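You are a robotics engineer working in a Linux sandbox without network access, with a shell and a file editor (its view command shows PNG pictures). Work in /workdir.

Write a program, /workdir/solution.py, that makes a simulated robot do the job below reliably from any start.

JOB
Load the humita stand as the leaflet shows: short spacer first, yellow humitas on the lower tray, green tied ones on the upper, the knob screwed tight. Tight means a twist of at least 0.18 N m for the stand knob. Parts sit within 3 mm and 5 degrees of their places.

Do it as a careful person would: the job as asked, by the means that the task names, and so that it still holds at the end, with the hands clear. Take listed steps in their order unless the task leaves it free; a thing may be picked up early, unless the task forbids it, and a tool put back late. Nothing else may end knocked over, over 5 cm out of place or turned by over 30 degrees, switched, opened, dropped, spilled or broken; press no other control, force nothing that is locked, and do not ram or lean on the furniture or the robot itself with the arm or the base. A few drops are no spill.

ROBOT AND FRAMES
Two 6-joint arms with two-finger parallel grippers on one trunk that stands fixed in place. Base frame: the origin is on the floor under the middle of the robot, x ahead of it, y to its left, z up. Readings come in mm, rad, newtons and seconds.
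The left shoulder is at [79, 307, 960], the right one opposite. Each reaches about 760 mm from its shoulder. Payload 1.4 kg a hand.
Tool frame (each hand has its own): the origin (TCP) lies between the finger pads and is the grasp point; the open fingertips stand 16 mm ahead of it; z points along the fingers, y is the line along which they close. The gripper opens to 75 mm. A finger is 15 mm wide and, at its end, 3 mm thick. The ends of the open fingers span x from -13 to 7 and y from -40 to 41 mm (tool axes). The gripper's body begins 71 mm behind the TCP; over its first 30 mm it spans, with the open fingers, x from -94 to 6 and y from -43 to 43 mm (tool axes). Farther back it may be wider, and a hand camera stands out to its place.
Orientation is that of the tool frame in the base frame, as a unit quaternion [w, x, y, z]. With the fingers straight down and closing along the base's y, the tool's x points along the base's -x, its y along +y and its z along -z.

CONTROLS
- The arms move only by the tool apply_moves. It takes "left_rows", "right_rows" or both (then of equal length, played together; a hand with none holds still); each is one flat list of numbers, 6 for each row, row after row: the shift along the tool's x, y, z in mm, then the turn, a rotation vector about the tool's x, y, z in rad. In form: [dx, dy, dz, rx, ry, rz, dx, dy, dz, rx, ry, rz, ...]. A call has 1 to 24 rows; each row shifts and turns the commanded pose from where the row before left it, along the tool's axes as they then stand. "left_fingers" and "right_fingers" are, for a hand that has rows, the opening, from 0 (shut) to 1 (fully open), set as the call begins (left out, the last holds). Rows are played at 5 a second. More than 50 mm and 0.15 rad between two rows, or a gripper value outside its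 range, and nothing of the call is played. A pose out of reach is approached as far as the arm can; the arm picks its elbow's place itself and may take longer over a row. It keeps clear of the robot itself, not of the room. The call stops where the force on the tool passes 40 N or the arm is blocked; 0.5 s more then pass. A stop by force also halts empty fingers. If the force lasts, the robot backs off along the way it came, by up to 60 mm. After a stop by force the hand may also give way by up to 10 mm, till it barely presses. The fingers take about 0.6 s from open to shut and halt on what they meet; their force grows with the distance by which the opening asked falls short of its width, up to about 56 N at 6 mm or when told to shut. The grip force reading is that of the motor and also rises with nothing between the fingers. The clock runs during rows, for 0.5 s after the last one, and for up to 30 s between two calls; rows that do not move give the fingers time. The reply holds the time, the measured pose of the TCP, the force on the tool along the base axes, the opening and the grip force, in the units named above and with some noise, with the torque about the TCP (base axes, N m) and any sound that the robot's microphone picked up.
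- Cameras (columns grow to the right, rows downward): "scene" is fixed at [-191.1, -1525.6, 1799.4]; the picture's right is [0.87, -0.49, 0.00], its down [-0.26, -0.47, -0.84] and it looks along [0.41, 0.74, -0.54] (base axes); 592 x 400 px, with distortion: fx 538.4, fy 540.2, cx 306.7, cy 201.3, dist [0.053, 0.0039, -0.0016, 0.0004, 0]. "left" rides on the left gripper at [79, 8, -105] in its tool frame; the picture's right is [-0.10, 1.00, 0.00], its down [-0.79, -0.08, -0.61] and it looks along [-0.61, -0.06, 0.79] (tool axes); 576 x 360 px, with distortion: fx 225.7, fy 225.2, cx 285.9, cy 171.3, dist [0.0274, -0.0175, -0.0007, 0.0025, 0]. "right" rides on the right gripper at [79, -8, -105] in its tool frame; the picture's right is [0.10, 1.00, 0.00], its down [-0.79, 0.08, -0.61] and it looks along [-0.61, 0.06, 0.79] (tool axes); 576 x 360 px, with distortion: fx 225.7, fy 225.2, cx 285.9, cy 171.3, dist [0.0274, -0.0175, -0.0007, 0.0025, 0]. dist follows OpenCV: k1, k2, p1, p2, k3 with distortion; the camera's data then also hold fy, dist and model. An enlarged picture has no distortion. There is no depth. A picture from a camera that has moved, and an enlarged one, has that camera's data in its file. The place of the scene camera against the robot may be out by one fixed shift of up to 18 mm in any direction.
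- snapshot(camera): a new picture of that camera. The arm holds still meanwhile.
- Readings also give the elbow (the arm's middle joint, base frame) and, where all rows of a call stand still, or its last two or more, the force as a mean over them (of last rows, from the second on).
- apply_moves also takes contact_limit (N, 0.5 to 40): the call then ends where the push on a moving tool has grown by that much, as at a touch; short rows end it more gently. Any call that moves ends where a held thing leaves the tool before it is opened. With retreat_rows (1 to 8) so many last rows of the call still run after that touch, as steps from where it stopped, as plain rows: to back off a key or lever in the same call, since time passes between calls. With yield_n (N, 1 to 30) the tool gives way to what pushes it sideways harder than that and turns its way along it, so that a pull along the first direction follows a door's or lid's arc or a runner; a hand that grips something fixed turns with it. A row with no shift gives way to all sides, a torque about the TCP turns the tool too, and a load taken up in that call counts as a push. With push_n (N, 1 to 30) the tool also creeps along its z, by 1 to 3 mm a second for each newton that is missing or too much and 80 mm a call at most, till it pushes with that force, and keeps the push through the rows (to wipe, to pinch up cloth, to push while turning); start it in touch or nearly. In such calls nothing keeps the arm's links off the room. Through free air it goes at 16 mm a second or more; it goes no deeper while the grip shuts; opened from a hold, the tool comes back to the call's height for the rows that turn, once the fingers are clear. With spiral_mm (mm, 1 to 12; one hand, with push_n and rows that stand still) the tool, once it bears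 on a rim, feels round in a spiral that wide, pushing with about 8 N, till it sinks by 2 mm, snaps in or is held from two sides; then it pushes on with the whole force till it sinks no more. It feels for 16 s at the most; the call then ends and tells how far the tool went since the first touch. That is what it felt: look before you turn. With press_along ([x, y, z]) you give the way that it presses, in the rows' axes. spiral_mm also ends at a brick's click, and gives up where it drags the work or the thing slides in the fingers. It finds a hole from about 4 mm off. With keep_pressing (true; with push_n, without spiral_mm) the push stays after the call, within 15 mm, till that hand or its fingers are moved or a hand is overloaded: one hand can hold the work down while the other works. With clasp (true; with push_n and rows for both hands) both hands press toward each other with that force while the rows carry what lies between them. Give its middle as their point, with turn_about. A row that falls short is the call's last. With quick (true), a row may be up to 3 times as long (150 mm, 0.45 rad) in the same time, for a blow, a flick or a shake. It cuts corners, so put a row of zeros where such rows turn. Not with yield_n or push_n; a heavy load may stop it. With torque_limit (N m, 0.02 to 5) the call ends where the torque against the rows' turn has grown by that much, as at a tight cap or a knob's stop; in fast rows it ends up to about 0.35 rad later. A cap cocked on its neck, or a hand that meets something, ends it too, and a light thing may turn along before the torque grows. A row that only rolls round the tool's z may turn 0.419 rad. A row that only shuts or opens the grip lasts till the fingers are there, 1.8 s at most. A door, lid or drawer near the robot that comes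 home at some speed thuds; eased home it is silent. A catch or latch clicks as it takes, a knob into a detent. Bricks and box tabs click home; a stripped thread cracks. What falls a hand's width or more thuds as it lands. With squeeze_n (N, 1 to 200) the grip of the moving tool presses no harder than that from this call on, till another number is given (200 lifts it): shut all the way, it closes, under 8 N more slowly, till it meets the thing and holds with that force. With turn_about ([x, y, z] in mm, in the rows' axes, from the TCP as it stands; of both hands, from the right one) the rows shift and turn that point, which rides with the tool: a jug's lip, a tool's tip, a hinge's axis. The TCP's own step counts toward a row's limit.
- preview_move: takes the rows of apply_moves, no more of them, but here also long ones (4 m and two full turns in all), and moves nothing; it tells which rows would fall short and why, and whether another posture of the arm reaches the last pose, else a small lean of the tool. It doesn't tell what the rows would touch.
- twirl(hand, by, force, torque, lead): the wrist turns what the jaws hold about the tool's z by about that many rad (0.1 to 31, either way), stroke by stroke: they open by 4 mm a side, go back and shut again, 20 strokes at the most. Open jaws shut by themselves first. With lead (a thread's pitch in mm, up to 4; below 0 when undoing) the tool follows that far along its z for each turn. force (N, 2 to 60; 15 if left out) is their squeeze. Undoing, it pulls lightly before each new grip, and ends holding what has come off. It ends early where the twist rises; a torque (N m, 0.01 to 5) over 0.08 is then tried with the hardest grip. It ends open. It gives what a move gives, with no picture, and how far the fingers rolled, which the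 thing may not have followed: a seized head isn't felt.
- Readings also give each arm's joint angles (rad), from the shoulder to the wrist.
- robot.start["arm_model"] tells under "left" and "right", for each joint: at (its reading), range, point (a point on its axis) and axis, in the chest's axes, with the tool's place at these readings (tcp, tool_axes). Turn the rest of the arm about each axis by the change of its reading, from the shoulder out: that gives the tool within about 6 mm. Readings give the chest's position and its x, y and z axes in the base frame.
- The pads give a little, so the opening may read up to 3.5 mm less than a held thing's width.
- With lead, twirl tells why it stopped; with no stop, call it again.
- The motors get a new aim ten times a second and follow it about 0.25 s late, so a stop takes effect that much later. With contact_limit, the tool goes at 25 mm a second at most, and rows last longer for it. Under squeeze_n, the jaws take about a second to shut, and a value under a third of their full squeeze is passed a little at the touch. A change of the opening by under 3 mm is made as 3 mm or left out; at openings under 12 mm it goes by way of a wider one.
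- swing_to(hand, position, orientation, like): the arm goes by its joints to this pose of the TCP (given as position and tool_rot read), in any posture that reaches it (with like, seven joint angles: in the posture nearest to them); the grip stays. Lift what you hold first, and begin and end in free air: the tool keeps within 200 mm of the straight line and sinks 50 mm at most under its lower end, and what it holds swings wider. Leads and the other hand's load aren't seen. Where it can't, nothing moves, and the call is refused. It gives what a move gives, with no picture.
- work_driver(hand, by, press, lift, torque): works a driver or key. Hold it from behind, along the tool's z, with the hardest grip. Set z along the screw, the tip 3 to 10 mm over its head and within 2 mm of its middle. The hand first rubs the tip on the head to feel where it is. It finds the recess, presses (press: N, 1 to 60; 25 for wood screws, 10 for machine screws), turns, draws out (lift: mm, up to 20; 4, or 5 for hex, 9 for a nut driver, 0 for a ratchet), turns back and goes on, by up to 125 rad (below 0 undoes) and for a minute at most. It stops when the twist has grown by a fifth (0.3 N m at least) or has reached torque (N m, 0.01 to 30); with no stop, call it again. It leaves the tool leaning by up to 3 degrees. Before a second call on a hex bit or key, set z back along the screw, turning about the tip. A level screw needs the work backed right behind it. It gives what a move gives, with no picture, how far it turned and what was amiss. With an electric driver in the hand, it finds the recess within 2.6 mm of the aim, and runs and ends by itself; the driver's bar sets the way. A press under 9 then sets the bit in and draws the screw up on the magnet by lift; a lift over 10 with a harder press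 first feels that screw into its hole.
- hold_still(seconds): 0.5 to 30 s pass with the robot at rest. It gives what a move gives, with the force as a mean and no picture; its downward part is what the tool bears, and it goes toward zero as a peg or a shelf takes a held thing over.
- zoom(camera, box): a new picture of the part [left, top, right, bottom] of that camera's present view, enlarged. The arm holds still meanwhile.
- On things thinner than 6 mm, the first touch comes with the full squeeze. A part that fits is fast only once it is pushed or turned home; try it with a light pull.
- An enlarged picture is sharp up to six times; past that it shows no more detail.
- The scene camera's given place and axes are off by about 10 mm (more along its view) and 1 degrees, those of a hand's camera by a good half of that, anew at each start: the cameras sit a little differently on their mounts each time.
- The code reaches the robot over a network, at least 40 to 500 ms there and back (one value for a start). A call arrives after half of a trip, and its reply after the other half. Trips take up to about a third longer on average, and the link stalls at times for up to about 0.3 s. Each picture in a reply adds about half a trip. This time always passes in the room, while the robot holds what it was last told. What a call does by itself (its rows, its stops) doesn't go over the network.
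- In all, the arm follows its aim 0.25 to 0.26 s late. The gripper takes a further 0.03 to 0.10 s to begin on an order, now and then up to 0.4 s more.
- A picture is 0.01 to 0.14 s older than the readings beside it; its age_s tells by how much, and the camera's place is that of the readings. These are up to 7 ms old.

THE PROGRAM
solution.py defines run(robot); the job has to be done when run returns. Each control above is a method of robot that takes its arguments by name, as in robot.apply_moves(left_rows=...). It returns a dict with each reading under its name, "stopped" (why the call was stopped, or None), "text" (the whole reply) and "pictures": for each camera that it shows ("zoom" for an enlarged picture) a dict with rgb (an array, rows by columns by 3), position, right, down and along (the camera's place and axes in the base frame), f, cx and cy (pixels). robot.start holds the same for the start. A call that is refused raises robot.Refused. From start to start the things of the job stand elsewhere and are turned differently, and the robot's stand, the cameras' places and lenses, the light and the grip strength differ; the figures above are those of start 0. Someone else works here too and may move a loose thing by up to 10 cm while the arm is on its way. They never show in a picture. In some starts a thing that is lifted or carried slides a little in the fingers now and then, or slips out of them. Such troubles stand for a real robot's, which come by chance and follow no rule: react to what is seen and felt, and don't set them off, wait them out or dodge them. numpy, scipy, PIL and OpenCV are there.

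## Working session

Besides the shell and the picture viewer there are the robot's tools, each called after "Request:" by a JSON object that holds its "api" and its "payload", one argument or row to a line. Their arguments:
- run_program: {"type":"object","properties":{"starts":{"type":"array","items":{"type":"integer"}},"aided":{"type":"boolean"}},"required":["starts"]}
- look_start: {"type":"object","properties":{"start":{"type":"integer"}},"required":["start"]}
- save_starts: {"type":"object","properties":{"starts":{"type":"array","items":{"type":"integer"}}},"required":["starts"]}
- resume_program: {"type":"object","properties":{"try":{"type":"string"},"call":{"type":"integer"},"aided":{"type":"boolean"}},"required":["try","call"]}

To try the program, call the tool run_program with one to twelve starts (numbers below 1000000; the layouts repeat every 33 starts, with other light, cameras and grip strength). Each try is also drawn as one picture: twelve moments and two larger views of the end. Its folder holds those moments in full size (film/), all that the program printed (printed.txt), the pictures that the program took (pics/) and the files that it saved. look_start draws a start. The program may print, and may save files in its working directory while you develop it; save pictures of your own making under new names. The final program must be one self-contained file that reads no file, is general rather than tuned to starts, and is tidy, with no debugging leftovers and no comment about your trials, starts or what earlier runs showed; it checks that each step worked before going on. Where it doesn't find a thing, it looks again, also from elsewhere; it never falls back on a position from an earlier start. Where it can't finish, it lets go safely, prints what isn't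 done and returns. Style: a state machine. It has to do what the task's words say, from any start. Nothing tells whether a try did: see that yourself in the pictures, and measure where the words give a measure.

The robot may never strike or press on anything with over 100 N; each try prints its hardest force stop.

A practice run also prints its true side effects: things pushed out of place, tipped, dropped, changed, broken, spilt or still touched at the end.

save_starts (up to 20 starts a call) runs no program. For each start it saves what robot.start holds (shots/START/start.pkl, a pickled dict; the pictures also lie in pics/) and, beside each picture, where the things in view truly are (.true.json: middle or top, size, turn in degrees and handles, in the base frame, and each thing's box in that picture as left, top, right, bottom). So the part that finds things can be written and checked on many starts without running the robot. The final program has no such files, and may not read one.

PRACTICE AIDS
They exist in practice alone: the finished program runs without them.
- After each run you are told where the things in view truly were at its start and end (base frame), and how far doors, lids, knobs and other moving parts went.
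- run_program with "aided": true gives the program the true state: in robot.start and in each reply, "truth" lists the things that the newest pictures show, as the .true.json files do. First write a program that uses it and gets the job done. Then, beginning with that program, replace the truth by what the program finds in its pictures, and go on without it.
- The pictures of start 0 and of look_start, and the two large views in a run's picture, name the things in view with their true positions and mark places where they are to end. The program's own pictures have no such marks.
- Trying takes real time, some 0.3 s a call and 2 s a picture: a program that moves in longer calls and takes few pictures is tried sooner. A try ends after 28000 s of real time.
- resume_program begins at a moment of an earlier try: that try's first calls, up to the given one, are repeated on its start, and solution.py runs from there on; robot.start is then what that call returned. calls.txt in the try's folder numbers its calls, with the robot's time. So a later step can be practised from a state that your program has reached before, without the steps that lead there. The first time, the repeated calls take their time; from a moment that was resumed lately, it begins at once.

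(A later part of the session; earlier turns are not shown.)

```bash
cd /workdir; cat src/p1* src/p2*
```

```text
"""Load the humita stand: short spacer, tray, yellow humitas, long spacer, tray, green humitas, knob.

Lengths are in mm, angles in rad, forces in N. Poses are 4 x 4 matrices in the base frame.
"""
import collections
import copy
import functools
import itertools

import cv2
import numpy as np
from scipy.optimize import least_squares
from scipy.spatial import cKDTree
from scipy.spatial.transform import Rotation

# ---------------------------------------------------------------- poses

deg = np.radians
norm = np.linalg.norm
UP = np.array([0.0, 0.0, 1.0])


def pose(position=(0, 0, 0), turn=(0, 0, 0)):
    """Pose from a position and a rotation vector."""
    T = np.eye(4)
    T[:3, :3] = cv2.Rodrigues(np.array(turn, float))[0]
    T[:3, 3] = position
    return T


def shift(x=0.0, y=0.0, z=0.0):
    T = np.zeros(np.broadcast(x, y, z).shape + (4, 4)) + np.eye(4)
    T[..., 0, 3], T[..., 1, 3], T[..., 2, 3] = x, y, z
    return T


def spin(axis, angle):
    """Turn about the x (0), y (1) or z (2) axis; the angle may be an array."""
    T = np.zeros(np.shape(angle) + (4, 4)) + np.eye(4)
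    i, j = (axis + 1) % 3, (axis + 2) % 3
    T[..., i, i] = T[..., j, j] = np.cos(angle)
    T[..., j, i] = np.sin(angle)
    T[..., i, j] = -np.sin(angle)
    return T


def inv(T):
    return np.linalg.inv(T)


def apply(T, points):
    return np.asarray(points, float) @ np.swapaxes(T[..., :3, :3], -1, -2) + (
        T[..., None, :3, 3] if T.ndim > 2 else T[:3, 3])


def turn_of(T):
    return Rotation.from_matrix(T[..., :3, :3]).as_rotvec()


def yaw_of(T):
    return np.arctan2(T[..., 1, 0] - T[..., 0, 1], T[..., 0, 0] + T[..., 1, 1])


def upright(x, y, z, yaw=0.0):
    return shift(x, y, z) @ spin(2, yaw)


def pointing(azimuth, tilt):
    """Tool orientation: fingers down, leaning by tilt toward the azimuth, closing level."""
    return spin(2, azimuth) @ spin(1, np.pi - np.asarray(tilt))


def heading(vector):
    return np.arctan2(vector[..., 1], vector[..., 0])


def wrap(angle, period=2 * np.pi):
    return (angle + period / 2) % period - period / 2


def ring(radius, z=0.0, count=48):
    a = np.arange(count) * 2 * np.pi / count
    return np.c_[radius * np.cos(a), radius * np.sin(a), np.full(count, z)]


def grid(*axes):
    """All combinations of the axes' values, as one flat array for each axis."""
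    return [g.ravel() for g in np.meshgrid(*axes, indexing='ij')]


# ---------------------------------------------------------------- kinematics
# Joints: azimuth, shoulder, elbow, wrist pitch, wrist yaw, roll; the same signs on both arms.

SIGN = {'left': 1, 'right': -1}
UPPER, FORE, WRIST, ELBOW_BEND = 264.0, 252.25, 74.0, 0.24
WRIST_IN_TOOL = np.array([-44.04, 0.0, -166.3])
PINCH = np.array([-1.0, 0.0, 9.0])      # the middle of the fingertips' pads, in the tool's frame
Q_MIN = np.array([-2.0, -1.2, 0.55, -1.5, -1.45, -2.02])
Q_MAX = np.array([2.0, 1.95, 2.8, 1.49, 1.45, 2.0])
COMMAND_MIN, COMMAND_MAX = Q_MIN - (0, 0, 0.22, 0.03, 0.05, 0.03), Q_MAX + (0, 0.05, 0.1, 0.03, 0.05, 0.04)


def shoulder(side):
    return np.array([60.0, 300.0 * SIGN[side], 960.0])


def chain(side, q):
    """Frames of the six joints and of the tool."""
    q = np.moveaxis(np.asarray(q, float), -1, 0)
    frames = [shift(*shoulder(side)) @ spin(2, q[0])]
    frames.append(frames[-1] @ shift(x=20) @ spin(1, q[1]))
    frames.append(frames[-1] @ shift(z=UPPER) @ spin(1, q[2] - ELBOW_BEND))
    frames.append(frames[-1] @ shift(z=FORE) @ spin(1, q[3] + ELBOW_BEND))
    frames.append(frames[-1] @ shift(z=WRIST) @ spin(0, q[4]))
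    frames.append(frames[-1] @ spin(2, q[5]))
    return frames + [frames[-1] @ shift(*-WRIST_IN_TOOL)]


def forward(side, q):
    return chain(side, q)[-1]


def inverse(side, T):
    """Joints for a tool pose; a pose beyond reach gives an elbow angle below its range."""
    w = T[..., :3, 3] + T[..., :3, :3] @ WRIST_IN_TOOL - shoulder(side)
    azimuth = np.arctan2(w[..., 1], w[..., 0])
    M = spin(2, -azimuth) @ T
    pitch = np.arctan2(M[..., 0, 2], M[..., 2, 2]) % (2 * np.pi)
    r = np.hypot(w[..., 0], w[..., 1]) - 20 - WRIST * np.sin(pitch)
    z = w[..., 2] - WRIST * np.cos(pitch)
    c = (r * r + z * z - UPPER ** 2 - FORE ** 2) / (2 * UPPER * FORE)
    bend = np.arccos(np.clip(c, -1, 0.995))
    lift = np.arctan2(r, z) - np.arctan2(FORE * np.sin(bend), UPPER + FORE * np.cos(bend))
    return np.stack([azimuth, lift, bend + ELBOW_BEND - c * (c > 0.995), pitch - lift - bend - ELBOW_BEND,
                     -np.arcsin(np.clip(M[..., 1, 2], -1, 1)), np.arctan2(M[..., 1, 0], M[..., 1, 1])], -1)


def jacobian(side, q, point=(0, 0, 0)):
    """Shift (rows 0-2) of a point of the tool, and turn (rows 3-5), for each joint's motion."""
    frames = chain(side, q)
    tip = frames[-1][..., :3, :3] @ np.array(point, float) + frames[-1][..., :3, 3]
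    axes = [F[..., :3, k] for F, k in zip(frames, (2, 1, 1, 1, 0, 2))]
    return np.stack([np.concatenate([np.cross(a, tip - F[..., :3, 3]), a], -1)
                     for F, a in zip(frames, axes)], -1)


def joint_room(q):
    """Least distance of the joints from the ends of their ranges."""
    return np.minimum(q - Q_MIN, Q_MAX - q).min(-1)


# ---------------------------------------------------------------- the arm's true pose

CAMERA_MOUNT = {'left': pose((79.3, 7.7, -104.2), (-0.496, -0.548, 1.602)),
                'right': pose((79.1, -7.7, -104.0), (-0.533, -0.484, 1.4155))}
STIFFNESS = np.array([80, 80, 80, 10, 10, 10.0])                 # N m / rad
FRICTION = np.array([5.5, 7, 7.5, 10.8, 11, 10.5]) * 1e-3        # lag of a moving joint without load
FRICTION_GROWTH = np.array([0, 1.7, 1.7, 8, 8, 0]) * 1e-3        # and for each N m that it bears
DROOP = np.array([0, 3.4, 3.3, -1, 0, 0]) * 1e-3
BACKLASH = np.array([2.7, 1.5, 0.8, 1.4, 1.8, 0.9]) * 1e-3
MOST_SAG = 62.0                                                  # a greater lead of the command counts as a blocked arm
HEAVY = 2.0                                                      # from this weight on, a load bends the arm much
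MID_POSTURE = np.array([0, 0.7, 1.3, 0.9, 0, 0])


class Calibration:
    """How the true tool and camera poses follow from an arm's joint readings."""

    PARTS = dict(base_turn=[0.015] * 3, base_shift=[15.0] * 3, mount_turn=[0.012] * 3,
                 mount_shift=[4.0] * 3, offset=[1e-4] + [0.045] * 5, gain=[0.005] * 5 + [0.001],
                 sag=[1e-6, 0.001, 0.001, 0.01, 0.01, 0.003], backlash=[0.0005] * 6)
    SPREAD = np.concatenate(list(PARTS.values()))

    def __init__(self, side, x=None):
        self.side = side
        self.x = np.zeros(len(self.SPREAD)) if x is None else x
        ends = np.cumsum([len(v) for v in self.PARTS.values()])
        self.part = dict(zip(self.PARTS, np.split(self.x * self.SPREAD, ends[:-1])))
        centre = shoulder(side) + (400, 0, -150)
        self.base = pose(centre + self.part['base_shift'], self.part['base_turn']) @ shift(*-centre)
        self.mount = pose(self.part['mount_shift'], self.part['mount_turn']) @ CAMERA_MOUNT[side]

    def torque(self, q):
        """Rough torque of the arm's own weight at each joint."""
        hand = -0.009 * jacobian(self.side, q, (-34, 0, -96))[..., 2, :]
        fore = 2.5 * np.sin(q[..., 1] + q[..., 2] - ELBOW_BEND)
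        hand[..., 1] += fore + 6.2 * np.sin(q[..., 1])
        hand[..., 2] += fore
        return hand

    def error(self, q, torque, play):
        p = self.part
        return (p['offset'] + p['gain'] * (q - MID_POSTURE) + p['sag'] * torque
                - (BACKLASH + p['backlash']) * play)

    def tool(self, q, play=0.0, torque=None):
        torque = self.torque(q) if torque is None else torque
        return self.base @ forward(self.side, q + self.error(q, torque, play))

    def joints(self, T, play=0.0):
        """Joint readings at which the tool truly has pose T."""
        true = inverse(self.side, inv(self.base) @ T)
        q = true - self.part['offset']
        return true - self.error(q, self.torque(q), play)


# ---------------------------------------------------------------- moving an arm

class Trouble(Exception):
    """A step did not work out as it should."""


class Unseen(Trouble):
    """A thing does not show where it should."""


class Cramped(Trouble):
    """There is too little room for what is to be done."""


def play_after(play, path):
    """Where the joints sit in their backlash once they have gone this way."""
    for step in np.diff(path, axis=0):
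        play = np.clip(play + step / np.maximum(BACKLASH, 0.002), -1, 1)
    return play


class Arm:
    """Joint-space control of one soft arm, with its friction and the sag under a load made good."""

    def __init__(self, robot, side):
        self.robot, self.side = robot, side
        self.cal = Calibration(side)
        self.q = None
        self.play = np.zeros(6)             # where each joint sits in its backlash, -1 to 1
        self.weight = 0.0                   # of what the hand holds
        self.push = np.zeros(3)             # the force that the hand is to exert besides
        self.held = None
        self.opening = 75.0
        self.failures = []                  # tool poses of the grasps that have not led to their end
        self.samples, self.table_colour = [], None      # pictures of the table, and its colour in them
        self.read(robot.start)
        self.command = self.q.copy()
        self.anchored = False               # whether the robot's own aim is known to equal the command

    def read(self, reply):
        side, s = self.side, SIGN[self.side]
        j = reply[side + '_joint angles']
        q = np.array([-s * j[0], j[1], j[3], j[4], -s * (j[5] - np.pi / 2), -s * j[6]])
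        J = jacobian(side, q)[:3]
        miss = reply[side + '_position'] - forward(side, q)[:3, 3]
        q += J.T @ np.linalg.solve(J @ J.T + 200.0 ** 2 * np.eye(3), miss)
        if self.q is not None:
            self.play = play_after(self.play, [self.q, q])
        self.q = q
        self.force = np.array(reply[side + '_contact_force'])
        self.moment = np.array(reply[side + '_moment'])
        self.width = reply[side + '_gripper_width']
        self.clock = reply['clock']
        self.reply = reply

    @property
    def tool(self):
        return self.cal.tool(self.q, self.play)

    def load(self, q):
        """Torque at each joint from the push, and from as much of the held weight as the arm can bear."""
        J = jacobian(self.side, q)[..., :3, :] * 1e-3
        give = norm(J @ (J[..., 2, :] / STIFFNESS)[..., None], axis=-2) * 1e3
        return -np.minimum(self.weight, MOST_SAG / give) * J[..., 2, :] - self.push @ J

    def sag(self, q):
        """What the command needs beyond the joints' angles to hold them there, friction apart."""
        return -self.load(q) / STIFFNESS - DROOP

    def friction(self, q):
        return FRICTION + FRICTION_GROWTH * np.abs(self.cal.torque(q) + self.load(q))

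    @property
    def lag(self):
        """How far the command is ahead of the joints, beyond what the load explains."""
        return self.command - self.q - self.sag(self.q)

    def anchor(self):
        """Give the arm an absolute aim, so that the commanded pose is known from here on."""
        aim = np.clip(self.command if self.anchored else self.q + self.sag(self.q), COMMAND_MIN, COMMAND_MAX)
        T, s = forward(self.side, aim), SIGN[self.side]
        x, y, z, w = Rotation.from_matrix(T[:3, :3]).as_quat().tolist()
        like = np.array([-s * aim[0], aim[1], 0, aim[2], aim[3], np.pi / 2 - s * aim[4], -s * aim[5]])
        try:
            self.read(self.robot.swing_to(hand=self.side, position=T[:3, 3].tolist(),
                                          orientation=[w, x, y, z], like=like.tolist()))
        except self.robot.Refused:
            return
        self.command, self.anchored = aim, not self.reply['stopped']

    def send(self, commands, wait=0, opening=None, **options):
        """Play joint commands as rows. Returns why the arm did not get through them, or None."""
        if not self.anchored:
            self.anchor()
        steps = []
        for q in np.clip(np.reshape(commands, (-1, 6)), COMMAND_MIN, COMMAND_MAX):
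            before = steps[-1] if steps else self.command
            move = inv(forward(self.side, before)) @ forward(self.side, q)
            count = int(max(norm(move[:3, 3]) / 44, norm(turn_of(move)) / 0.135)) + 1
            steps += [before + (q - before) * k / count for k in range(1, count + 1)]
        steps += [steps[-1] if steps else self.command] * wait
        if opening is not None:
            self.opening = opening
            options[self.side + '_fingers'] = float(np.clip(opening / 75, 0, 1))
        for part in np.array_split(steps, (len(steps) + 23) // 24):
            poses = forward(self.side, np.vstack([self.command, part]))
            moves = inv(poses[:-1]) @ poses[1:]
            rows = np.round(np.c_[moves[:, :3, 3], turn_of(moves)], 7)
            self.read(self.robot.apply_moves(**{self.side + '_rows': rows.ravel().tolist()}, **options))
            self.command = part[-1]
            why = self.reply['stopped'] or next((key for key in self.reply if 'out of reach' in key), None)
            if why:
                self.command, self.anchored = self.q.copy(), False
                return why
        return None

    def commands(self, rows):
        """Commands that draw the joints, against their friction, through these angles."""
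        lead, last, commands = self.lag, self.q.copy(), []
        for q, sag, friction in zip(rows, self.sag(rows), self.friction(rows)):
            moved = np.abs(q - last) > 0.0015
            lead = np.where(moved, 0.95 * friction * np.sign(q - last), lead)
            last = np.where(moved, q, last)
            commands.append(last + lead + sag)
        return commands

    def follow(self, waypoints, speed=200.0, wait=0, **options):
        """Move through joint waypoints, starting and ending gently."""
        if not self.anchored:
            self.anchor()
        path = np.vstack([self.q, waypoints])
        fine = np.vstack([np.linspace(a, b, 6, endpoint=False) for a, b in zip(path, path[1:])] + [path[-1]])
        length = np.r_[0, np.cumsum(np.maximum(norm(np.diff(forward(self.side, fine)[:, :3, 3], axis=0), axis=1),
                                               norm(np.diff(fine, axis=0), axis=1) * 200) + 1e-6)]
        count = int(length[-1] / (speed / 5)) + 1
        weights = np.ones(count + 2 * (count > 1))
        weights[0], weights[-1] = 0.6, 0.25
        weights[-2:-1] = 0.6
        marks = np.cumsum(weights) / weights.sum() * length[-1]
        rows = np.stack([np.interp(marks, length, fine[:, j]) for j in range(6)], -1)
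        play, why = self.play, self.send(self.commands(rows), wait, **options)
        if not why:
            self.play = play_after(play, np.vstack([path[0], rows + np.outer(marks / marks[-1], self.q - rows[-1])]))
        return why

    def through(self, poses):
        """Joint waypoints for a series of tool poses that begins near the present one."""
        q = self.cal.joints(poses, self.play)
        return self.cal.joints(poses, np.clip(self.play + (q - self.q) / np.maximum(2 * BACKLASH, 0.004), -1, 1))

    def leant(self, T, point=PINCH):
        """T, with the fingers leant outward about a point as far as the stretched arm needs to get there."""
        tip = apply(T, point)
        pivot = upright(*tip, heading(tip - shoulder(self.side)))
        poses = pivot @ spin(1, -deg(np.arange(0, 7.1, 0.25))) @ inv(pivot) @ T
        elbow = self.cal.joints(poses)[:, 2]
        return poses[np.argmax(elbow >= min(Q_MIN[2] + 0.02, elbow.max()))]

    def glide(self, T, speed=60.0, wait=0, **options):
        """Move the tool in a straight line."""
        start, T = self.tool, self.leant(T)
        turn, way = turn_of(inv(start) @ T), T[:3, 3] - start[:3, 3]
        count = int(max(norm(way) / 12, norm(turn) / 0.1)) + 1
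        path = self.through(np.array([shift(*way * k / count) @ start @ pose(turn=turn * k / count)
                                      for k in range(1, count + 1)]))
        if joint_room(path).min() < -0.17:
            raise Trouble('a pose is out of reach')
        why = self.follow(path, speed, wait, **options)
        if why and 'out of reach' in why:
            why = self.follow(path[norm(path - self.q, axis=1).argmin():], speed, wait, **options)
        self.check_hold()
        if why and 'out of reach' not in why:
            raise Trouble('the %s arm was stopped: %s' % (self.side, why))

    def miss(self, T, point=(0, 0, 0), axes=3):
        """How far a point of the tool is from where it would be at pose T; with two axes, height apart."""
        return norm((apply(T, point) - apply(self.tool, point))[:axes])

    def reaches(self, poses):
        return joint_room(self.cal.joints(np.array([self.leant(T) for T in poses]))).min() > -0.05

    def settle(self, T, level=0.8, height=1.5, turn=deg(1.0), point=(0, 0, 0), tries=6):
        """Correct the tool's pose till a point of it is within the tolerances. True on success."""
        scale = 1 / np.array([level, level, height, turn, turn, turn])
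        boost, T = np.zeros(6), self.leant(T, point)
        for attempt in range(tries + 1):
            now = self.tool
            miss = np.r_[apply(T, point) - apply(now, point), turn_of(T @ inv(now))] * scale
            if max(norm(miss[:2]), abs(miss[2]), norm(miss[3:])) < 1:
                return True
            if attempt < tries:
                lag, friction, before = self.lag, self.friction(self.q), self.q.copy()
                step = self.best_step(jacobian(self.side, self.q, point) * scale[:, None], miss)
                way = np.sign(step)
                slack = np.where(way * lag > 0.5 * friction, 0.5, 1) * np.maximum(0, 0.85 * friction - way * lag)
                step += way * BACKLASH * (1 - way * self.play)
                most = 1.5 * friction + 0.008
                self.send([self.q + step + self.sag(self.q) + np.clip(lag + way * (slack + boost), -most, most)], 1)
                stuck = (way != 0) & (way * (self.q - before) < 0.3 * np.abs(step))
                boost = np.where(stuck, boost + 0.08 * friction, 0)
        return False

    def best_step(self, J, miss):
        """Joint step that promises the least miss, given that each joint that moves is a little off."""
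        best, best_cost, lag = np.zeros(6), np.inf, self.lag
        for use in np.array(list(itertools.product((False, True), repeat=6))[1:]):
            step = np.zeros(6)
            step[use] = np.linalg.lstsq(J[:, use], miss, rcond=None)[0]
            doubt = np.where(step * lag > 0, 0.0014, 0.0024) * use
            cost = norm(J @ step - miss) ** 2 + norm(J * doubt) ** 2
            if cost < best_cost and step[2] >= min(0, Q_MIN[2] - 0.02 - self.q[2]):
                best, best_cost = step, cost
        return best

    def rest(self, rows=2, **options):
        return self.send([], rows, **options)

    def check_hold(self):
        """Raise Trouble if the fingers are no longer as far apart as the held thing is wide."""
        if self.held and 'left the tool' in (self.reply['stopped'] or ''):
            self.rest(5)
        if self.held and self.width < 0.6 * GRIPS[self.held.kind].width:
            raise Trouble('the %s is not in the hand' % self.part_with().kind)

    def part_with(self):
        """Count the hand as empty. Returns what it held."""
        thing, self.held, self.weight, self.push = self.held, None, 0.0, np.zeros(3)
        thing.grasp = None
        return thing
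```

```bash
cd /workdir; cat src/p3* src/p4*
```

```text
# ---------------------------------------------------------------- pictures

HAND_PICTURE = (576, 360)


class View:
    """One undistorted picture, with the arm's state when it was taken."""

    def __init__(self, picture, arm=None):
        self.rgb = np.asarray(picture['rgb'])
        self.f, self.centre = picture['f'], np.array([picture['cx'], picture['cy']])
        self.size = np.array(self.rgb.shape[1::-1])
        self.arm, self.layers, self.screens = arm, {}, []       # screens: convex clouds that bar the view
        self.given = shift(*picture['position'])
        U, _, V = np.linalg.svd(np.array([picture['right'], picture['down'], picture['along']]).T)
        self.given[:3, :3] = U @ V
        if arm:
            self.q = inverse(arm.side, self.given @ inv(CAMERA_MOUNT[arm.side]))
            self.play = np.clip(arm.play + (self.q - arm.q) / 0.004, -1, 1)
            self.width = arm.width
        self.update()

    def update(self):
        """Take over the arm's newest calibration."""
        if self.arm:
            self.tool = self.arm.cal.tool(self.q, self.play)
            self.camera = self.tool @ self.arm.cal.mount
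        else:
            self.camera = self.given
        self.eye = self.camera[:3, 3]

    def move(self, T):
        """Count the picture as taken from a pose that is moved by T."""
        self.tool, self.camera = T @ self.tool, T @ self.camera
        self.eye = self.camera[:3, 3]

    def depth(self, points):
        return (np.asarray(points, float) - self.eye) @ self.camera[:3, 2]

    def project(self, points):
        p = (np.asarray(points, float) - self.eye) @ self.camera[:3, :3]
        return self.centre + self.f * p[..., :2] / np.maximum(p[..., 2:], 1.0)

    def sharpness(self, points):
        """Pixels a millimetre on level ground at these points."""
        far = norm(points - self.eye, axis=-1)
        return self.f / far * np.sqrt(np.abs(self.eye[2] - points[..., 2]) / far)

    def pitched(self, T, angle):
        """The pose in which a thing that shows at T on the table would appear, were the camera pitched by an angle."""
        true = self.camera @ spin(0, angle)
        ray = true[:3, :3] @ apply(inv(self.camera), T[:3, 3])
        return self.camera @ inv(true) @ upright(*self.eye + ray * (TABLE - self.eye[2]) / ray[2], yaw_of(T))

    def flatten(self, image, plane, xs, ys, fill=0):
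        """The image as it lies on the z = 0 plane of a pose; rows are ys, columns xs."""
        X, Y = np.meshgrid(xs, ys)
        uv = self.project(apply(plane, np.stack([X, Y, 0 * X], -1))).astype('f4')
        return cv2.remap(image, uv[..., 0], uv[..., 1], cv2.INTER_LINEAR, borderValue=fill)


def photograph(arm, points=None):
    """A picture from the hand's camera, enlarged round the given points."""
    size = np.array(HAND_PICTURE)
    centre, half = size / 2, size / 2
    if points is not None:
        lens = arm.robot.start['pictures'][arm.side]
        p = apply(inv(arm.tool @ arm.cal.mount), points)
        uv = np.clip(lens['f'] * p[:, :2] / np.maximum(p[:, 2:], 1) + (lens['cx'], lens['cy']), 0, size)
        half = size / 2 * np.clip((np.ptp(uv, axis=0) / size).max(), 1 / 6, 1)
        centre = np.clip((uv.min(0) + uv.max(0)) / 2, half, size - half)
    box = np.round(np.r_[centre - half, centre + half]).astype(int)
    return View(arm.robot.zoom(camera=arm.side, box=box.tolist())['pictures']['zoom'], arm)


# ---------------------------------------------------------------- the trays' holes as a marker

TABLE = 740.0
TRAY_FLOOR = 3.3
HOLES = np.vstack([ring(12.0 * k, TRAY_FLOOR, n) for k, n in enumerate((12, 16, 24, 28, 36, 40, 48, 56), 2)])
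HOLE_RADIUS = norm(HOLES[:, :2], axis=1)


def dark_spots(view, plane):
    """Centres of small dark spots on a plane, and a map of the nearness to one (1 mm a cell)."""
    cell, blur = 0.5, 3.0
    axis = np.arange(-175, 175, cell)
    grey = view.flatten(view.rgb.astype('f4').mean(2), plane, axis, axis)
    smooth = cv2.GaussianBlur(np.log(grey + 8), (0, 0), blur)
    xx, yy, xy = (cv2.Sobel(smooth, cv2.CV_32F, *order) / 4 for order in ((2, 0), (0, 2), (1, 1)))
    pit = ((xx + yy) / 2 - np.hypot((xx - yy) / 2, xy)) * blur ** 2
    peaks = (pit == cv2.dilate(pit, np.ones((9, 9)))) & (pit > 0.05)
    peaks[[0, -1]] = peaks[:, [0, -1]] = False
    y, x = np.nonzero(peaks)

    def between(a, b, c):
        return np.clip(0.5 * (a - c) / (a - 2 * b + c - 1e-9), -1, 1)

    spots = np.c_[axis[x] + cell * between(pit[y, x - 1], pit[y, x], pit[y, x + 1]),
                  axis[y] + cell * between(pit[y - 1, x], pit[y, x], pit[y + 1, x])]
    away = np.minimum(cv2.distanceTransform((~peaks).astype('u1'), cv2.DIST_L2, 5) * cell, 20)
    return spots, np.exp(-(away[::2, ::2] / 2.2) ** 2)


def match_holes(spots, nearness, span, scales):
    """Pair the spots with the pattern of holes: (holes found, their spots, the homography)."""
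    middle, guesses = len(nearness) // 2, []
    inner = HOLES[HOLE_RADIUS < (61 if len(scales) > 1 else 97), :2]
    for scale, yaw in zip(*grid(scales, deg(np.arange(-45, 45, 3 if len(scales) > 1 else 1.5)))):
        A = scale * spin(2, yaw)[:2, :2]
        votes = sum(nearness[y - span:y + span, x - span:x + span]
                    for x, y in np.round(inner @ A.T).astype(int) + middle)
        y, x = np.unravel_index(votes.argmax(), votes.shape)
        guesses.append((votes.max(), np.block([[A, np.array([[x - span], [y - span]])], [0, 0, 1]])))
    tree, best = cKDTree(spots), (np.zeros(0, int), None, None)
    for _, H in sorted(guesses, key=lambda g: -g[0])[:20]:
        for reach, tolerance in ((49, 4), (61, 3), (73, 3), (85, 2.5), (97, 2), (109, 1.5), (109, 1)):
            holes = HOLES[HOLE_RADIUS < reach, :2]
            away, index = tree.query(cv2.perspectiveTransform(holes[None], H)[0])
            found = np.nonzero(away < tolerance)[0]
            if len(found) < 14:
                continue
            if reach < 70:
                H[:2] = np.linalg.lstsq(np.c_[holes[found], np.ones(len(found))], spots[index[found]], rcond=None)[0].T
            else:
                better = cv2.findHomography(holes[found], spots[index[found]])[0]
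                H = H if better is None else better
        if len(found) > len(best[0]):
            best = (found, spots[index[found]], H)
    return best


def find_tray(view, guess, span=12, least=45):
    """A tray's pose from its holes, and how many were seen; its yaw is the one nearest the guess."""
    plane = guess @ shift(z=TRAY_FLOOR)
    spots, nearness = dark_spots(view, plane)
    if len(spots) < least:
        return None, 0
    found, seen, H = match_holes(spots, nearness, span, (0.93, 1, 1.07) if span > 20 else (1,))
    if len(found) < max(least, 0.4 * (norm(spots, axis=1) < 110).sum()):
        return None, 0
    rays = apply(inv(view.camera) @ plane, np.c_[seen, np.zeros(len(seen))])
    start = guess @ upright(H[0, 2], H[1, 2], 0, np.arctan2(H[1, 0] - H[0, 1], H[0, 0] + H[1, 1]))

    def misses(x):
        p = apply(inv(view.camera) @ start @ pose(x[:3], x[3:] / 100), HOLES[found])
        return (p[:, :2] - rays[:, :2] / rays[:, 2:] * p[:, 2:]).ravel()

    fit = least_squares(misses, np.zeros(6), loss='soft_l1', f_scale=0.1)
    if np.median(np.abs(fit.fun)) > 0.22:
        return None, 0
    return start @ pose(fit.x[:3], fit.x[3:] / 100), len(found)


class Calibrator:
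    """Fits both arms' calibrations, and the poses of trays at rest, to the sightings of those trays."""

    def __init__(self, arms):
        self.arms = arms
        self.markers = []       # [pose, whether it lies flat on the table]
        self.sightings = []     # (view, marker's index, its pose in the camera's frame, holes seen)

    def add_marker(self, T, on_table):
        self.markers.append([upright(*T[:2, 3], TABLE, yaw_of(T)) if on_table else T, on_table])
        return len(self.markers) - 1

    def add(self, view, marker, T, count):
        self.sightings.append((view, marker, inv(view.camera) @ T, count))

    def count(self, arm):
        return sum(view.arm is arm for view, *_ in self.sightings)

    def solve(self):
        """Returns the misses of the sightings, in units of what is usual."""
        size, groups = len(Calibration.SPREAD), []
        for arm in self.arms:
            own = [s for s in self.sightings if s[0].arm is arm]
            if own:
                q, seen = np.array([s[0].q for s in own]), np.array([s[2] for s in own])
                doubt = np.sqrt(1 + (norm(seen[:, :3, 3], axis=1) / 400) ** 4 + 40 / np.array([s[3] for s in own]))
                groups.append((arm, q, np.array([s[0].play for s in own]), arm.cal.torque(q),
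                               [s[1] for s in own], seen, doubt))
        free = np.array([(1, 1, 0, 0, 0, 1) if flat else (1,) * 6 for _, flat in self.markers])

        def markers(x):
            moves = x[size * len(groups):].reshape(-1, 6) * free
            return np.array([T @ pose(m[:3], m[3:] / 200) for (T, _), m in zip(self.markers, moves)])

        def misses(x):
            back, parts = inv(markers(x)), []
            for k, (arm, q, play, torque, index, seen, doubt) in enumerate(groups):
                cal = Calibration(arm.side, x[k * size:(k + 1) * size])
                D = back[index] @ cal.tool(q, play, torque) @ cal.mount @ seen
                turn = np.c_[D[:, 2, 1] - D[:, 1, 2], D[:, 0, 2] - D[:, 2, 0], D[:, 1, 0] - D[:, 0, 1]] / 2
                parts.append(np.c_[D[:, :3, 3] / 0.35, turn / 0.0012] / doubt[:, None])
            return np.vstack(parts)

        def cost(x):
            return np.r_[(misses(x) * trust[:, None]).ravel(), x[:size * len(groups)], x[size * len(groups):] * 1e-3]

        x = np.concatenate([g[0].cal.x for g in groups] + [np.zeros(free.size)])
        trust = np.ones(len(self.sightings))
        for _ in range(3):
            r = cost(x)
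            J = np.array([cost(x + 1e-4 * e) - r for e in np.eye(len(x))]).T / 1e-4
            x = x - np.linalg.lstsq(J, r, rcond=None)[0]
            trust = 1 / np.sqrt(1 + (misses(x) ** 2).mean(1) / 6)
        left = misses(x)
        for marker, T in zip(self.markers, markers(x)):
            marker[0] = T
        for k, group in enumerate(groups):
            group[0].cal = Calibration(group[0].side, x[k * size:(k + 1) * size])
        return left


# ---------------------------------------------------------------- things, and the room they take

ROD_TOP = 146.0
MARGIN = 3.0        # the least gap that is planned between the hand's rough outline and other things
HUMITAS = ('yellow humita', 'green humita')
SPACERS = ('short spacer', 'long spacer')
SMALL = HUMITAS + SPACERS + ('knob',)
COUNTS = {'board': 2, 'tray': 2, 'foot': 1, 'yellow humita': 4, 'green humita': 4, 'knob': 1, 'long spacer': 1,
          'short spacer': 1}
# Upright prisms with rounded corners: half length, half width, radius, height.
SHAPES = {'foot': [(0, 0, 70, 10), (0, 0, 7.5, ROD_TOP)], 'tray': [(0, 0, 119, 11), (0, 0, 14, 30)],
          'short spacer': [(0, 0, 12, 22)], 'long spacer': [(0, 0, 12, 36)], 'knob': [(0, 0, 18, 33)],
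          'yellow humita': [(35, 12, 10, 25)], 'green humita': [(35, 12, 10, 25)], 'board': [(160, 52.5, 0, 6)]}
POCKETS = spin(2, np.arange(4) * np.pi / 2) @ upright(74.5, 0, TRAY_FLOOR, np.pi / 2)
FENCES = [(0, -26, 30, 1.25), (0, 26, 30, 1.25), (-48.5, 0, 1.25, 15), (48.5, 0, 1.25, 15)]     # middle, half sizes
TABLE_PRISM = (0, 0, 0, 5000, 5000, 0, TABLE)
BODY_PRISMS = [(0, 0, 0, 150, 435, 0, 855), (60, 300, 0, 0, 0, 55, 990), (60, -300, 0, 0, 0, 55, 990)]


class Thing:
    """A loose thing; its pose has the origin in the middle of its underside."""

    def __init__(self, kind, T):
        self.kind, self.pose = kind, T
        self.height = SHAPES[kind][-1][3]
        self.grasp = None       # the tool's pose in the thing's frame, while it is held
        self.fitted = False     # whether it has its place on the stand
        self.overturned = False
        self.tries = 0          # how often it has been laid in a pocket, or turned on the rod

    @property
    def xy(self):
        return self.pose[:2, 3]

    def prisms(self, T=None):
        """Rows of x, y, yaw, half length, half width, radius, top."""
        T = self.pose if T is None else T
        return [(T[0, 3], T[1, 3], yaw_of(T), a, b, r, T[2, 3] + h) for a, b, r, h in SHAPES[self.kind]]

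    @property
    def on_table(self):
        return self.pose[2, 3] < TABLE + 10

    def rim(self, z=0.0, grow=0.0):
        """Points round its footprint, in its own frame."""
        a, b, r, _ = SHAPES[self.kind][0]
        points = ring(r + grow + 1e-3, z, 12 if r < 30 else 36) @ spin(2, 0.01)[:3, :3]
        points[:, :2] += np.sign(points[:, :2]) * (a, b)
        return np.vstack([points, (points + np.roll(points, 1, 0)) / 2]) if a else points

    def hull(self, margin=0.0, T=None):
        """Points round its body, in the base frame."""
        points = np.vstack([self.rim(0, margin), self.rim(min(self.height, 36), margin)])
        return apply(self.pose if T is None else T, points)

    def underside(self):
        """Spheres (x, y, z, radius) that stand for it while it is carried."""
        rim = self.rim()
        scales = np.arange(1, 0, -20 / norm(rim[0]))
        points = np.vstack([rim * s for s in scales])
        return np.c_[points, np.zeros(len(points))]


def side_gap(x, y, prism):
    """Level distance of points from a prism; negative inside."""
    px, py, yaw, length, width, radius = map(float, prism[:6])
    dx, dy = x - px, y - py
    if not length:
        return np.sqrt(dx * dx + dy * dy) - radius
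    c, s = float(np.cos(yaw)), float(np.sin(yaw))
    u, v = np.abs(dx * c + dy * s) - length, np.abs(dy * c - dx * s) - width
    return np.sqrt(np.maximum(u, 0) ** 2 + np.maximum(v, 0) ** 2) + np.minimum(np.maximum(u, v), 0) - radius


def side_gaps(points, prisms):
    """Level distance of each point from the nearest prism."""
    x, y = (np.array(points[..., k], 'f4') for k in range(2))
    return functools.reduce(np.minimum, (side_gap(x, y, prism) for prism in prisms), np.full(x.shape, np.inf, 'f4'))


def gaps(points, prisms, far=100.0):
    """Distance of each point from the nearest prism, as far as it is less than far."""
    x, y, z = (np.array(points[..., k], 'f4') for k in range(3))
    least, low, high = np.full(x.shape, far, 'f4'), (x.min(), y.min()), (x.max(), y.max())
    lowest = z.min()
    for prism in prisms:
        if (lowest < prism[6] + far and norm(np.clip(prism[:2], low, high) - prism[:2])
                < np.hypot(prism[3], prism[4]) + prism[5] + far):
            side, above = side_gap(x, y, prism), z - float(prism[6])
            least = np.minimum(least, np.sqrt(np.maximum(side, 0) ** 2 + np.maximum(above, 0) ** 2)
                               + np.minimum(np.maximum(side, above), 0))
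    return least


def sphere_gap(spheres, prisms):
    """Least gap between a set of spheres and the prisms."""
    return (gaps(spheres, prisms) - spheres[..., 3]).min(-1)


def hidden(eye, points, prisms):
    """Whether the line of sight from an eye to each point passes through one of the prisms."""
    way = eye[..., None, :] - points
    return gaps(points[:, None] + np.geomspace(0.003, 0.9, 60)[:, None] * way[..., None, :], prisms, 2).min(-1) < 1


def carry(T, spheres):
    centres = apply(T, spheres[:, :3])
    return np.concatenate([centres, np.broadcast_to(spheres[:, 3:], centres.shape[:-1] + (1,))], -1)


# A finger's cross-sections: z, its edge at -x, its thickness.
FINGER = np.array([(16, -13, 3), (8, -17, 5), (0, -23, 7), (-10, -31, 10), (-20, -40, 13), (-35, -55, 17),
                   (-50, -70, 21), (-62, -94, 23)], float)


def finger_points(opening, side):
    return np.array([(x, side * (opening / 2 + y), z) for z, back, thick in FINGER
                     for x, y in ((7, 0), (7, thick), ((7 + back) / 2, thick), (back, thick / 2), (back, 0))])


@functools.lru_cache(64)
def hand_spheres(side, opening):
    fingers = np.vstack([finger_points(opening, 1), finger_points(opening, -1)])
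    body = [(x, y, -78, 15) for x in (-82, -57, -32, -7) for y in (-30, -10, 10, 30)]
    motor = [(-44, 0, z, 30) for z in (-110, -140)]
    camera = [(x, 4 * SIGN[side], -122, 9) for x in (5, 25, 45, 62)] + [(90, 8 * SIGN[side], -121, 19)]
    return np.vstack([np.c_[fingers, np.zeros(len(fingers))], body, motor, camera])


def arm_spheres(side, T, opening):
    """Spheres that cover hand, wrist and forearm at these tool poses."""
    frames = chain(side, inverse(side, T))
    return np.concatenate([carry(T, hand_spheres(side, opening)),
                           carry(frames[4], np.array([(-55, 0, 0, 36), (0, 0, 0, 36)], float)),
                           carry(frames[2], np.array([(0, 0, z, 42) for z in (100, 150, 200, FORE)]))], -2)


def body_gap(side, q):
    """Gap between the hand and the robot's own body, as the robot reckons it from its readings."""
    return sphere_gap(carry(forward(side, q), hand_spheres(side, 75)[-17:]), BODY_PRISMS)


class World:
    """What is known of the table: its things and how far back it is free."""

    def __init__(self, things=(), back=520.0, corners=None, margin=MARGIN):
        self.things, self.back, self.corners = list(things), back, corners
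        self.margin = margin

    def changed(self, without=(), plus=()):
        """A world to plan in, with some things taken away and others added."""
        return World([t for t in self.things if t not in without] + list(plus), self.back, self.corners, self.margin)

    def inside_table(self, points):
        """How far points lie inside the table top's edges."""
        along = np.roll(self.corners, -1, 0) - self.corners
        inward = along[:, ::-1] * (1, -1) / norm(along, axis=1, keepdims=True)
        inward *= np.sign(((self.corners.mean(0) - self.corners) * inward).sum(1, keepdims=True))
        return (points[..., :2] @ inward.T - (self.corners * inward).sum(1)).min(-1)

    def support(self, kind, T):
        """Height at which a thing rests here, and whether it lies aslant on a board's edge."""
        boards, tray = [b.prisms()[0] for b in self.of('board')], self.top_tray()
        if tray and kind in SMALL and norm(T[:2, 3] - tray.xy) < 112 and T[2, 3] > TABLE + 20:
            return apply(tray.pose, apply(inv(tray.pose), T[:3, 3]) * (1, 1, 0) + TRAY_FLOOR * UP)[2], True
        if kind == 'board' or not boards:
            return TABLE, False
        rim = Thing(kind, T).rim(grow=-4)
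        share = (side_gaps(apply(T, np.vstack([rim, 0.6 * rim, 0.3 * rim])), boards) < 0).mean()
        if kind not in HUMITAS:
            return TABLE + 6 * (share > 0.5), False
        return TABLE + min(6, 40 * share, 2.5 + 6 * share), 0 < share < 0.7

    def of(self, *kinds):
        return [t for t in self.things if t.kind in kinds]

    def loose(self, *kinds):
        return [t for t in self.of(*kinds) if not t.fitted]

    @property
    def begun(self):
        return any(t.fitted for t in self.things)

    def on_stand(self):
        return [t for t in self.things if t.kind == 'foot' or not t.on_table]

    def top_tray(self):
        return max((t for t in self.of('tray') if t.fitted), key=lambda t: t.pose[2, 3], default=None)

    def move_stand(self, T):
        """Give the foot a new pose, and all that it carries with it."""
        move = T @ inv(self.of('foot')[0].pose)
        for thing in self.on_stand():
            thing.pose = move @ thing.pose

    def move_top_tray(self, T):
        """Give the top tray a new pose; the stand beneath shifts with it, and what lies on it also turns."""
        tray = self.top_tray()
        self.move_stand(shift(*T[:2, 3] - tray.xy) @ self.of('foot')[0].pose)
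        move, floor = T @ inv(tray.pose), tray.pose[2, 3] - 10
        for thing in [tray] + [t for t in self.of(*HUMITAS) if t.pose[2, 3] > floor]:
            thing.pose = move @ thing.pose

    def prisms(self, without=()):
        room = [TABLE_PRISM, *BODY_PRISMS, (self.back + 525, 0, 0, 500, 2000, 0, TABLE + 70),
                (self.back + 560, 0, 0, 500, 2000, 0, 1500)]
        return room + [p for t in self.things if t not in without for p in t.prisms()]

    def clearance(self, arm, T, opening, without=(), held=None):
        """Least gap between the arm, with what it holds, and everything else."""
        spheres = arm_spheres(arm.side, T, opening)
        if held:
            spheres = np.concatenate([spheres, carry(T @ inv(held.grasp), held.underside())], -2)
        return sphere_gap(spheres, self.prisms(tuple(without) + (held,)))

    def raised(self, arm, T, z, slope=0.45):
        """T at another height, drawn toward the shoulder as far as the arm needs; far loads are lifted aslant."""
        inward = (shoulder(arm.side) - T[:3, 3]) * (1, 1, 0)
        least = max(0, min(slope * (z - T[2, 3]), norm(inward) - 550)) * (arm.weight > HEAVY)
        poses = shift(*((least + np.arange(0, 260, 6.0)) * inward[:, None] / norm(inward))) @ shift(z=z - T[2, 3]) @ T
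        elbow = arm.cal.joints(poses)[:, 2]
        return poses[np.argmax(elbow > min(Q_MIN[2] + 0.1, max(arm.cal.joints(T)[2], Q_MIN[2]) - 0.02))]

    def route(self, arm, T, margin=16.0):
        """Joint waypoints to T: up, across and down, as low as is safe."""
        start, width = arm.tool, max(arm.width, arm.opening)
        ends = self.clearance(arm, np.array([start, T]), width, held=arm.held)
        across = np.r_[np.zeros(4), np.ones(24), np.zeros(5)][:, None]
        heights = np.arange(min(start[2, 3], T[2, 3]), 1120, 15)
        for share, slope, z in itertools.product((1, 0.5, 0.1), (0.45, 0), heights):
            a, b = self.raised(arm, start, max(z, start[2, 3]), slope), self.raised(arm, T, max(z, T[2, 3]), 0)
            q = arm.cal.joints(np.array([start + (a - start) * k / 5 for k in range(1, 6)]
                                        + [b + (T - b) * k / 5 for k in range(6)]))
            path = np.clip(np.vstack([q[:4], np.linspace(q[4], q[5], 24), q[6:]]), Q_MIN - 0.02, Q_MAX + 0.02)
            poses = arm.cal.tool(path)
            way = norm(poses[:, None, :3, 3] - [start[:3, 3], T[:3, 3]], axis=2)
            need = np.minimum(margin, (ends - 1.5 + 0.5 * way * across).min(1))
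            need = np.minimum(need, share * need + self.margin - MARGIN)
            if (self.clearance(arm, poses, width, held=arm.held) > need).all():
                return path
        raise Cramped('no free way for the %s arm' % arm.side)

    def barriers(self, T):
        """Prisms of the fences, the hub and the rod, if they may hide a part of a thing at this pose."""
        tray = self.top_tray()
        if not tray or T[2, 3] < tray.pose[2, 3] - 10:
            return []
        fences = [(*apply(P, (x, y, 0))[:2], yaw_of(P), a, b, 0, apply(P, (x, y, 8))[2])
                  for P in tray.pose @ POCKETS for x, y, a, b in FENCES]
        return fences + [t.prisms()[-1] for t in [tray] + self.of('foot') if norm(t.xy - T[:2, 3]) > 20]

    def viewpoint(self, arm, target, distance, steep, turn=0.0, without=(), spread=15.0):
        """Tool pose from which the camera sees a point above the fingers, and the cost of that compromise.

        Best is the given distance and elevation, from the side of the shoulder turned by turn."""
        bearing = heading(target - shoulder(arm.side))
        far, rise, side, ahead = grid(distance * np.array([0.8, 1, 1.25, 1.6]), deg(np.arange(20, 81, 10)),
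                                      deg(np.arange(-75, 76, 15)), deg([11, 18, 25]))
        turned = pointing(bearing + side, np.pi / 2 - rise - ahead)
        eye = target - far[:, None] * np.c_[np.cos(rise) * np.cos(bearing + side),
                                            np.cos(rise) * np.sin(bearing + side), -np.sin(rise)]
        poses = shift(*(eye - apply(turned, [arm.cal.mount[:3, 3]])[:, 0]).T) @ turned
        q = arm.cal.joints(poses)
        cost = (np.abs(np.log(far / distance)) * 2 + np.abs(rise - steep) * 2 + np.abs(side - turn) * 1.5
                + np.abs(ahead - deg(18)) + norm(q - arm.q, axis=1) * 0.15 + 100 * (joint_room(q) < 0.05)
                + 100 * (body_gap(arm.side, q) < 15))
        best = np.argsort(cost)[:120]
        points = target + ring(spread, 0, 8)
        seen = apply(inv(poses[best] @ arm.cal.mount), points)
        prisms = [p for t in self.things if t not in without for p in t.prisms()] + BODY_PRISMS
        lost = hidden(eye[best], points, prisms) | (seen[..., 1] < -0.7 * seen[..., 2])
        cost = cost[best] + 100 * (self.clearance(arm, poses[best], 75, held=arm.held) < 20) + 4 * lost.mean(1)
        return poses[best[cost.argmin()]], cost.min()
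```

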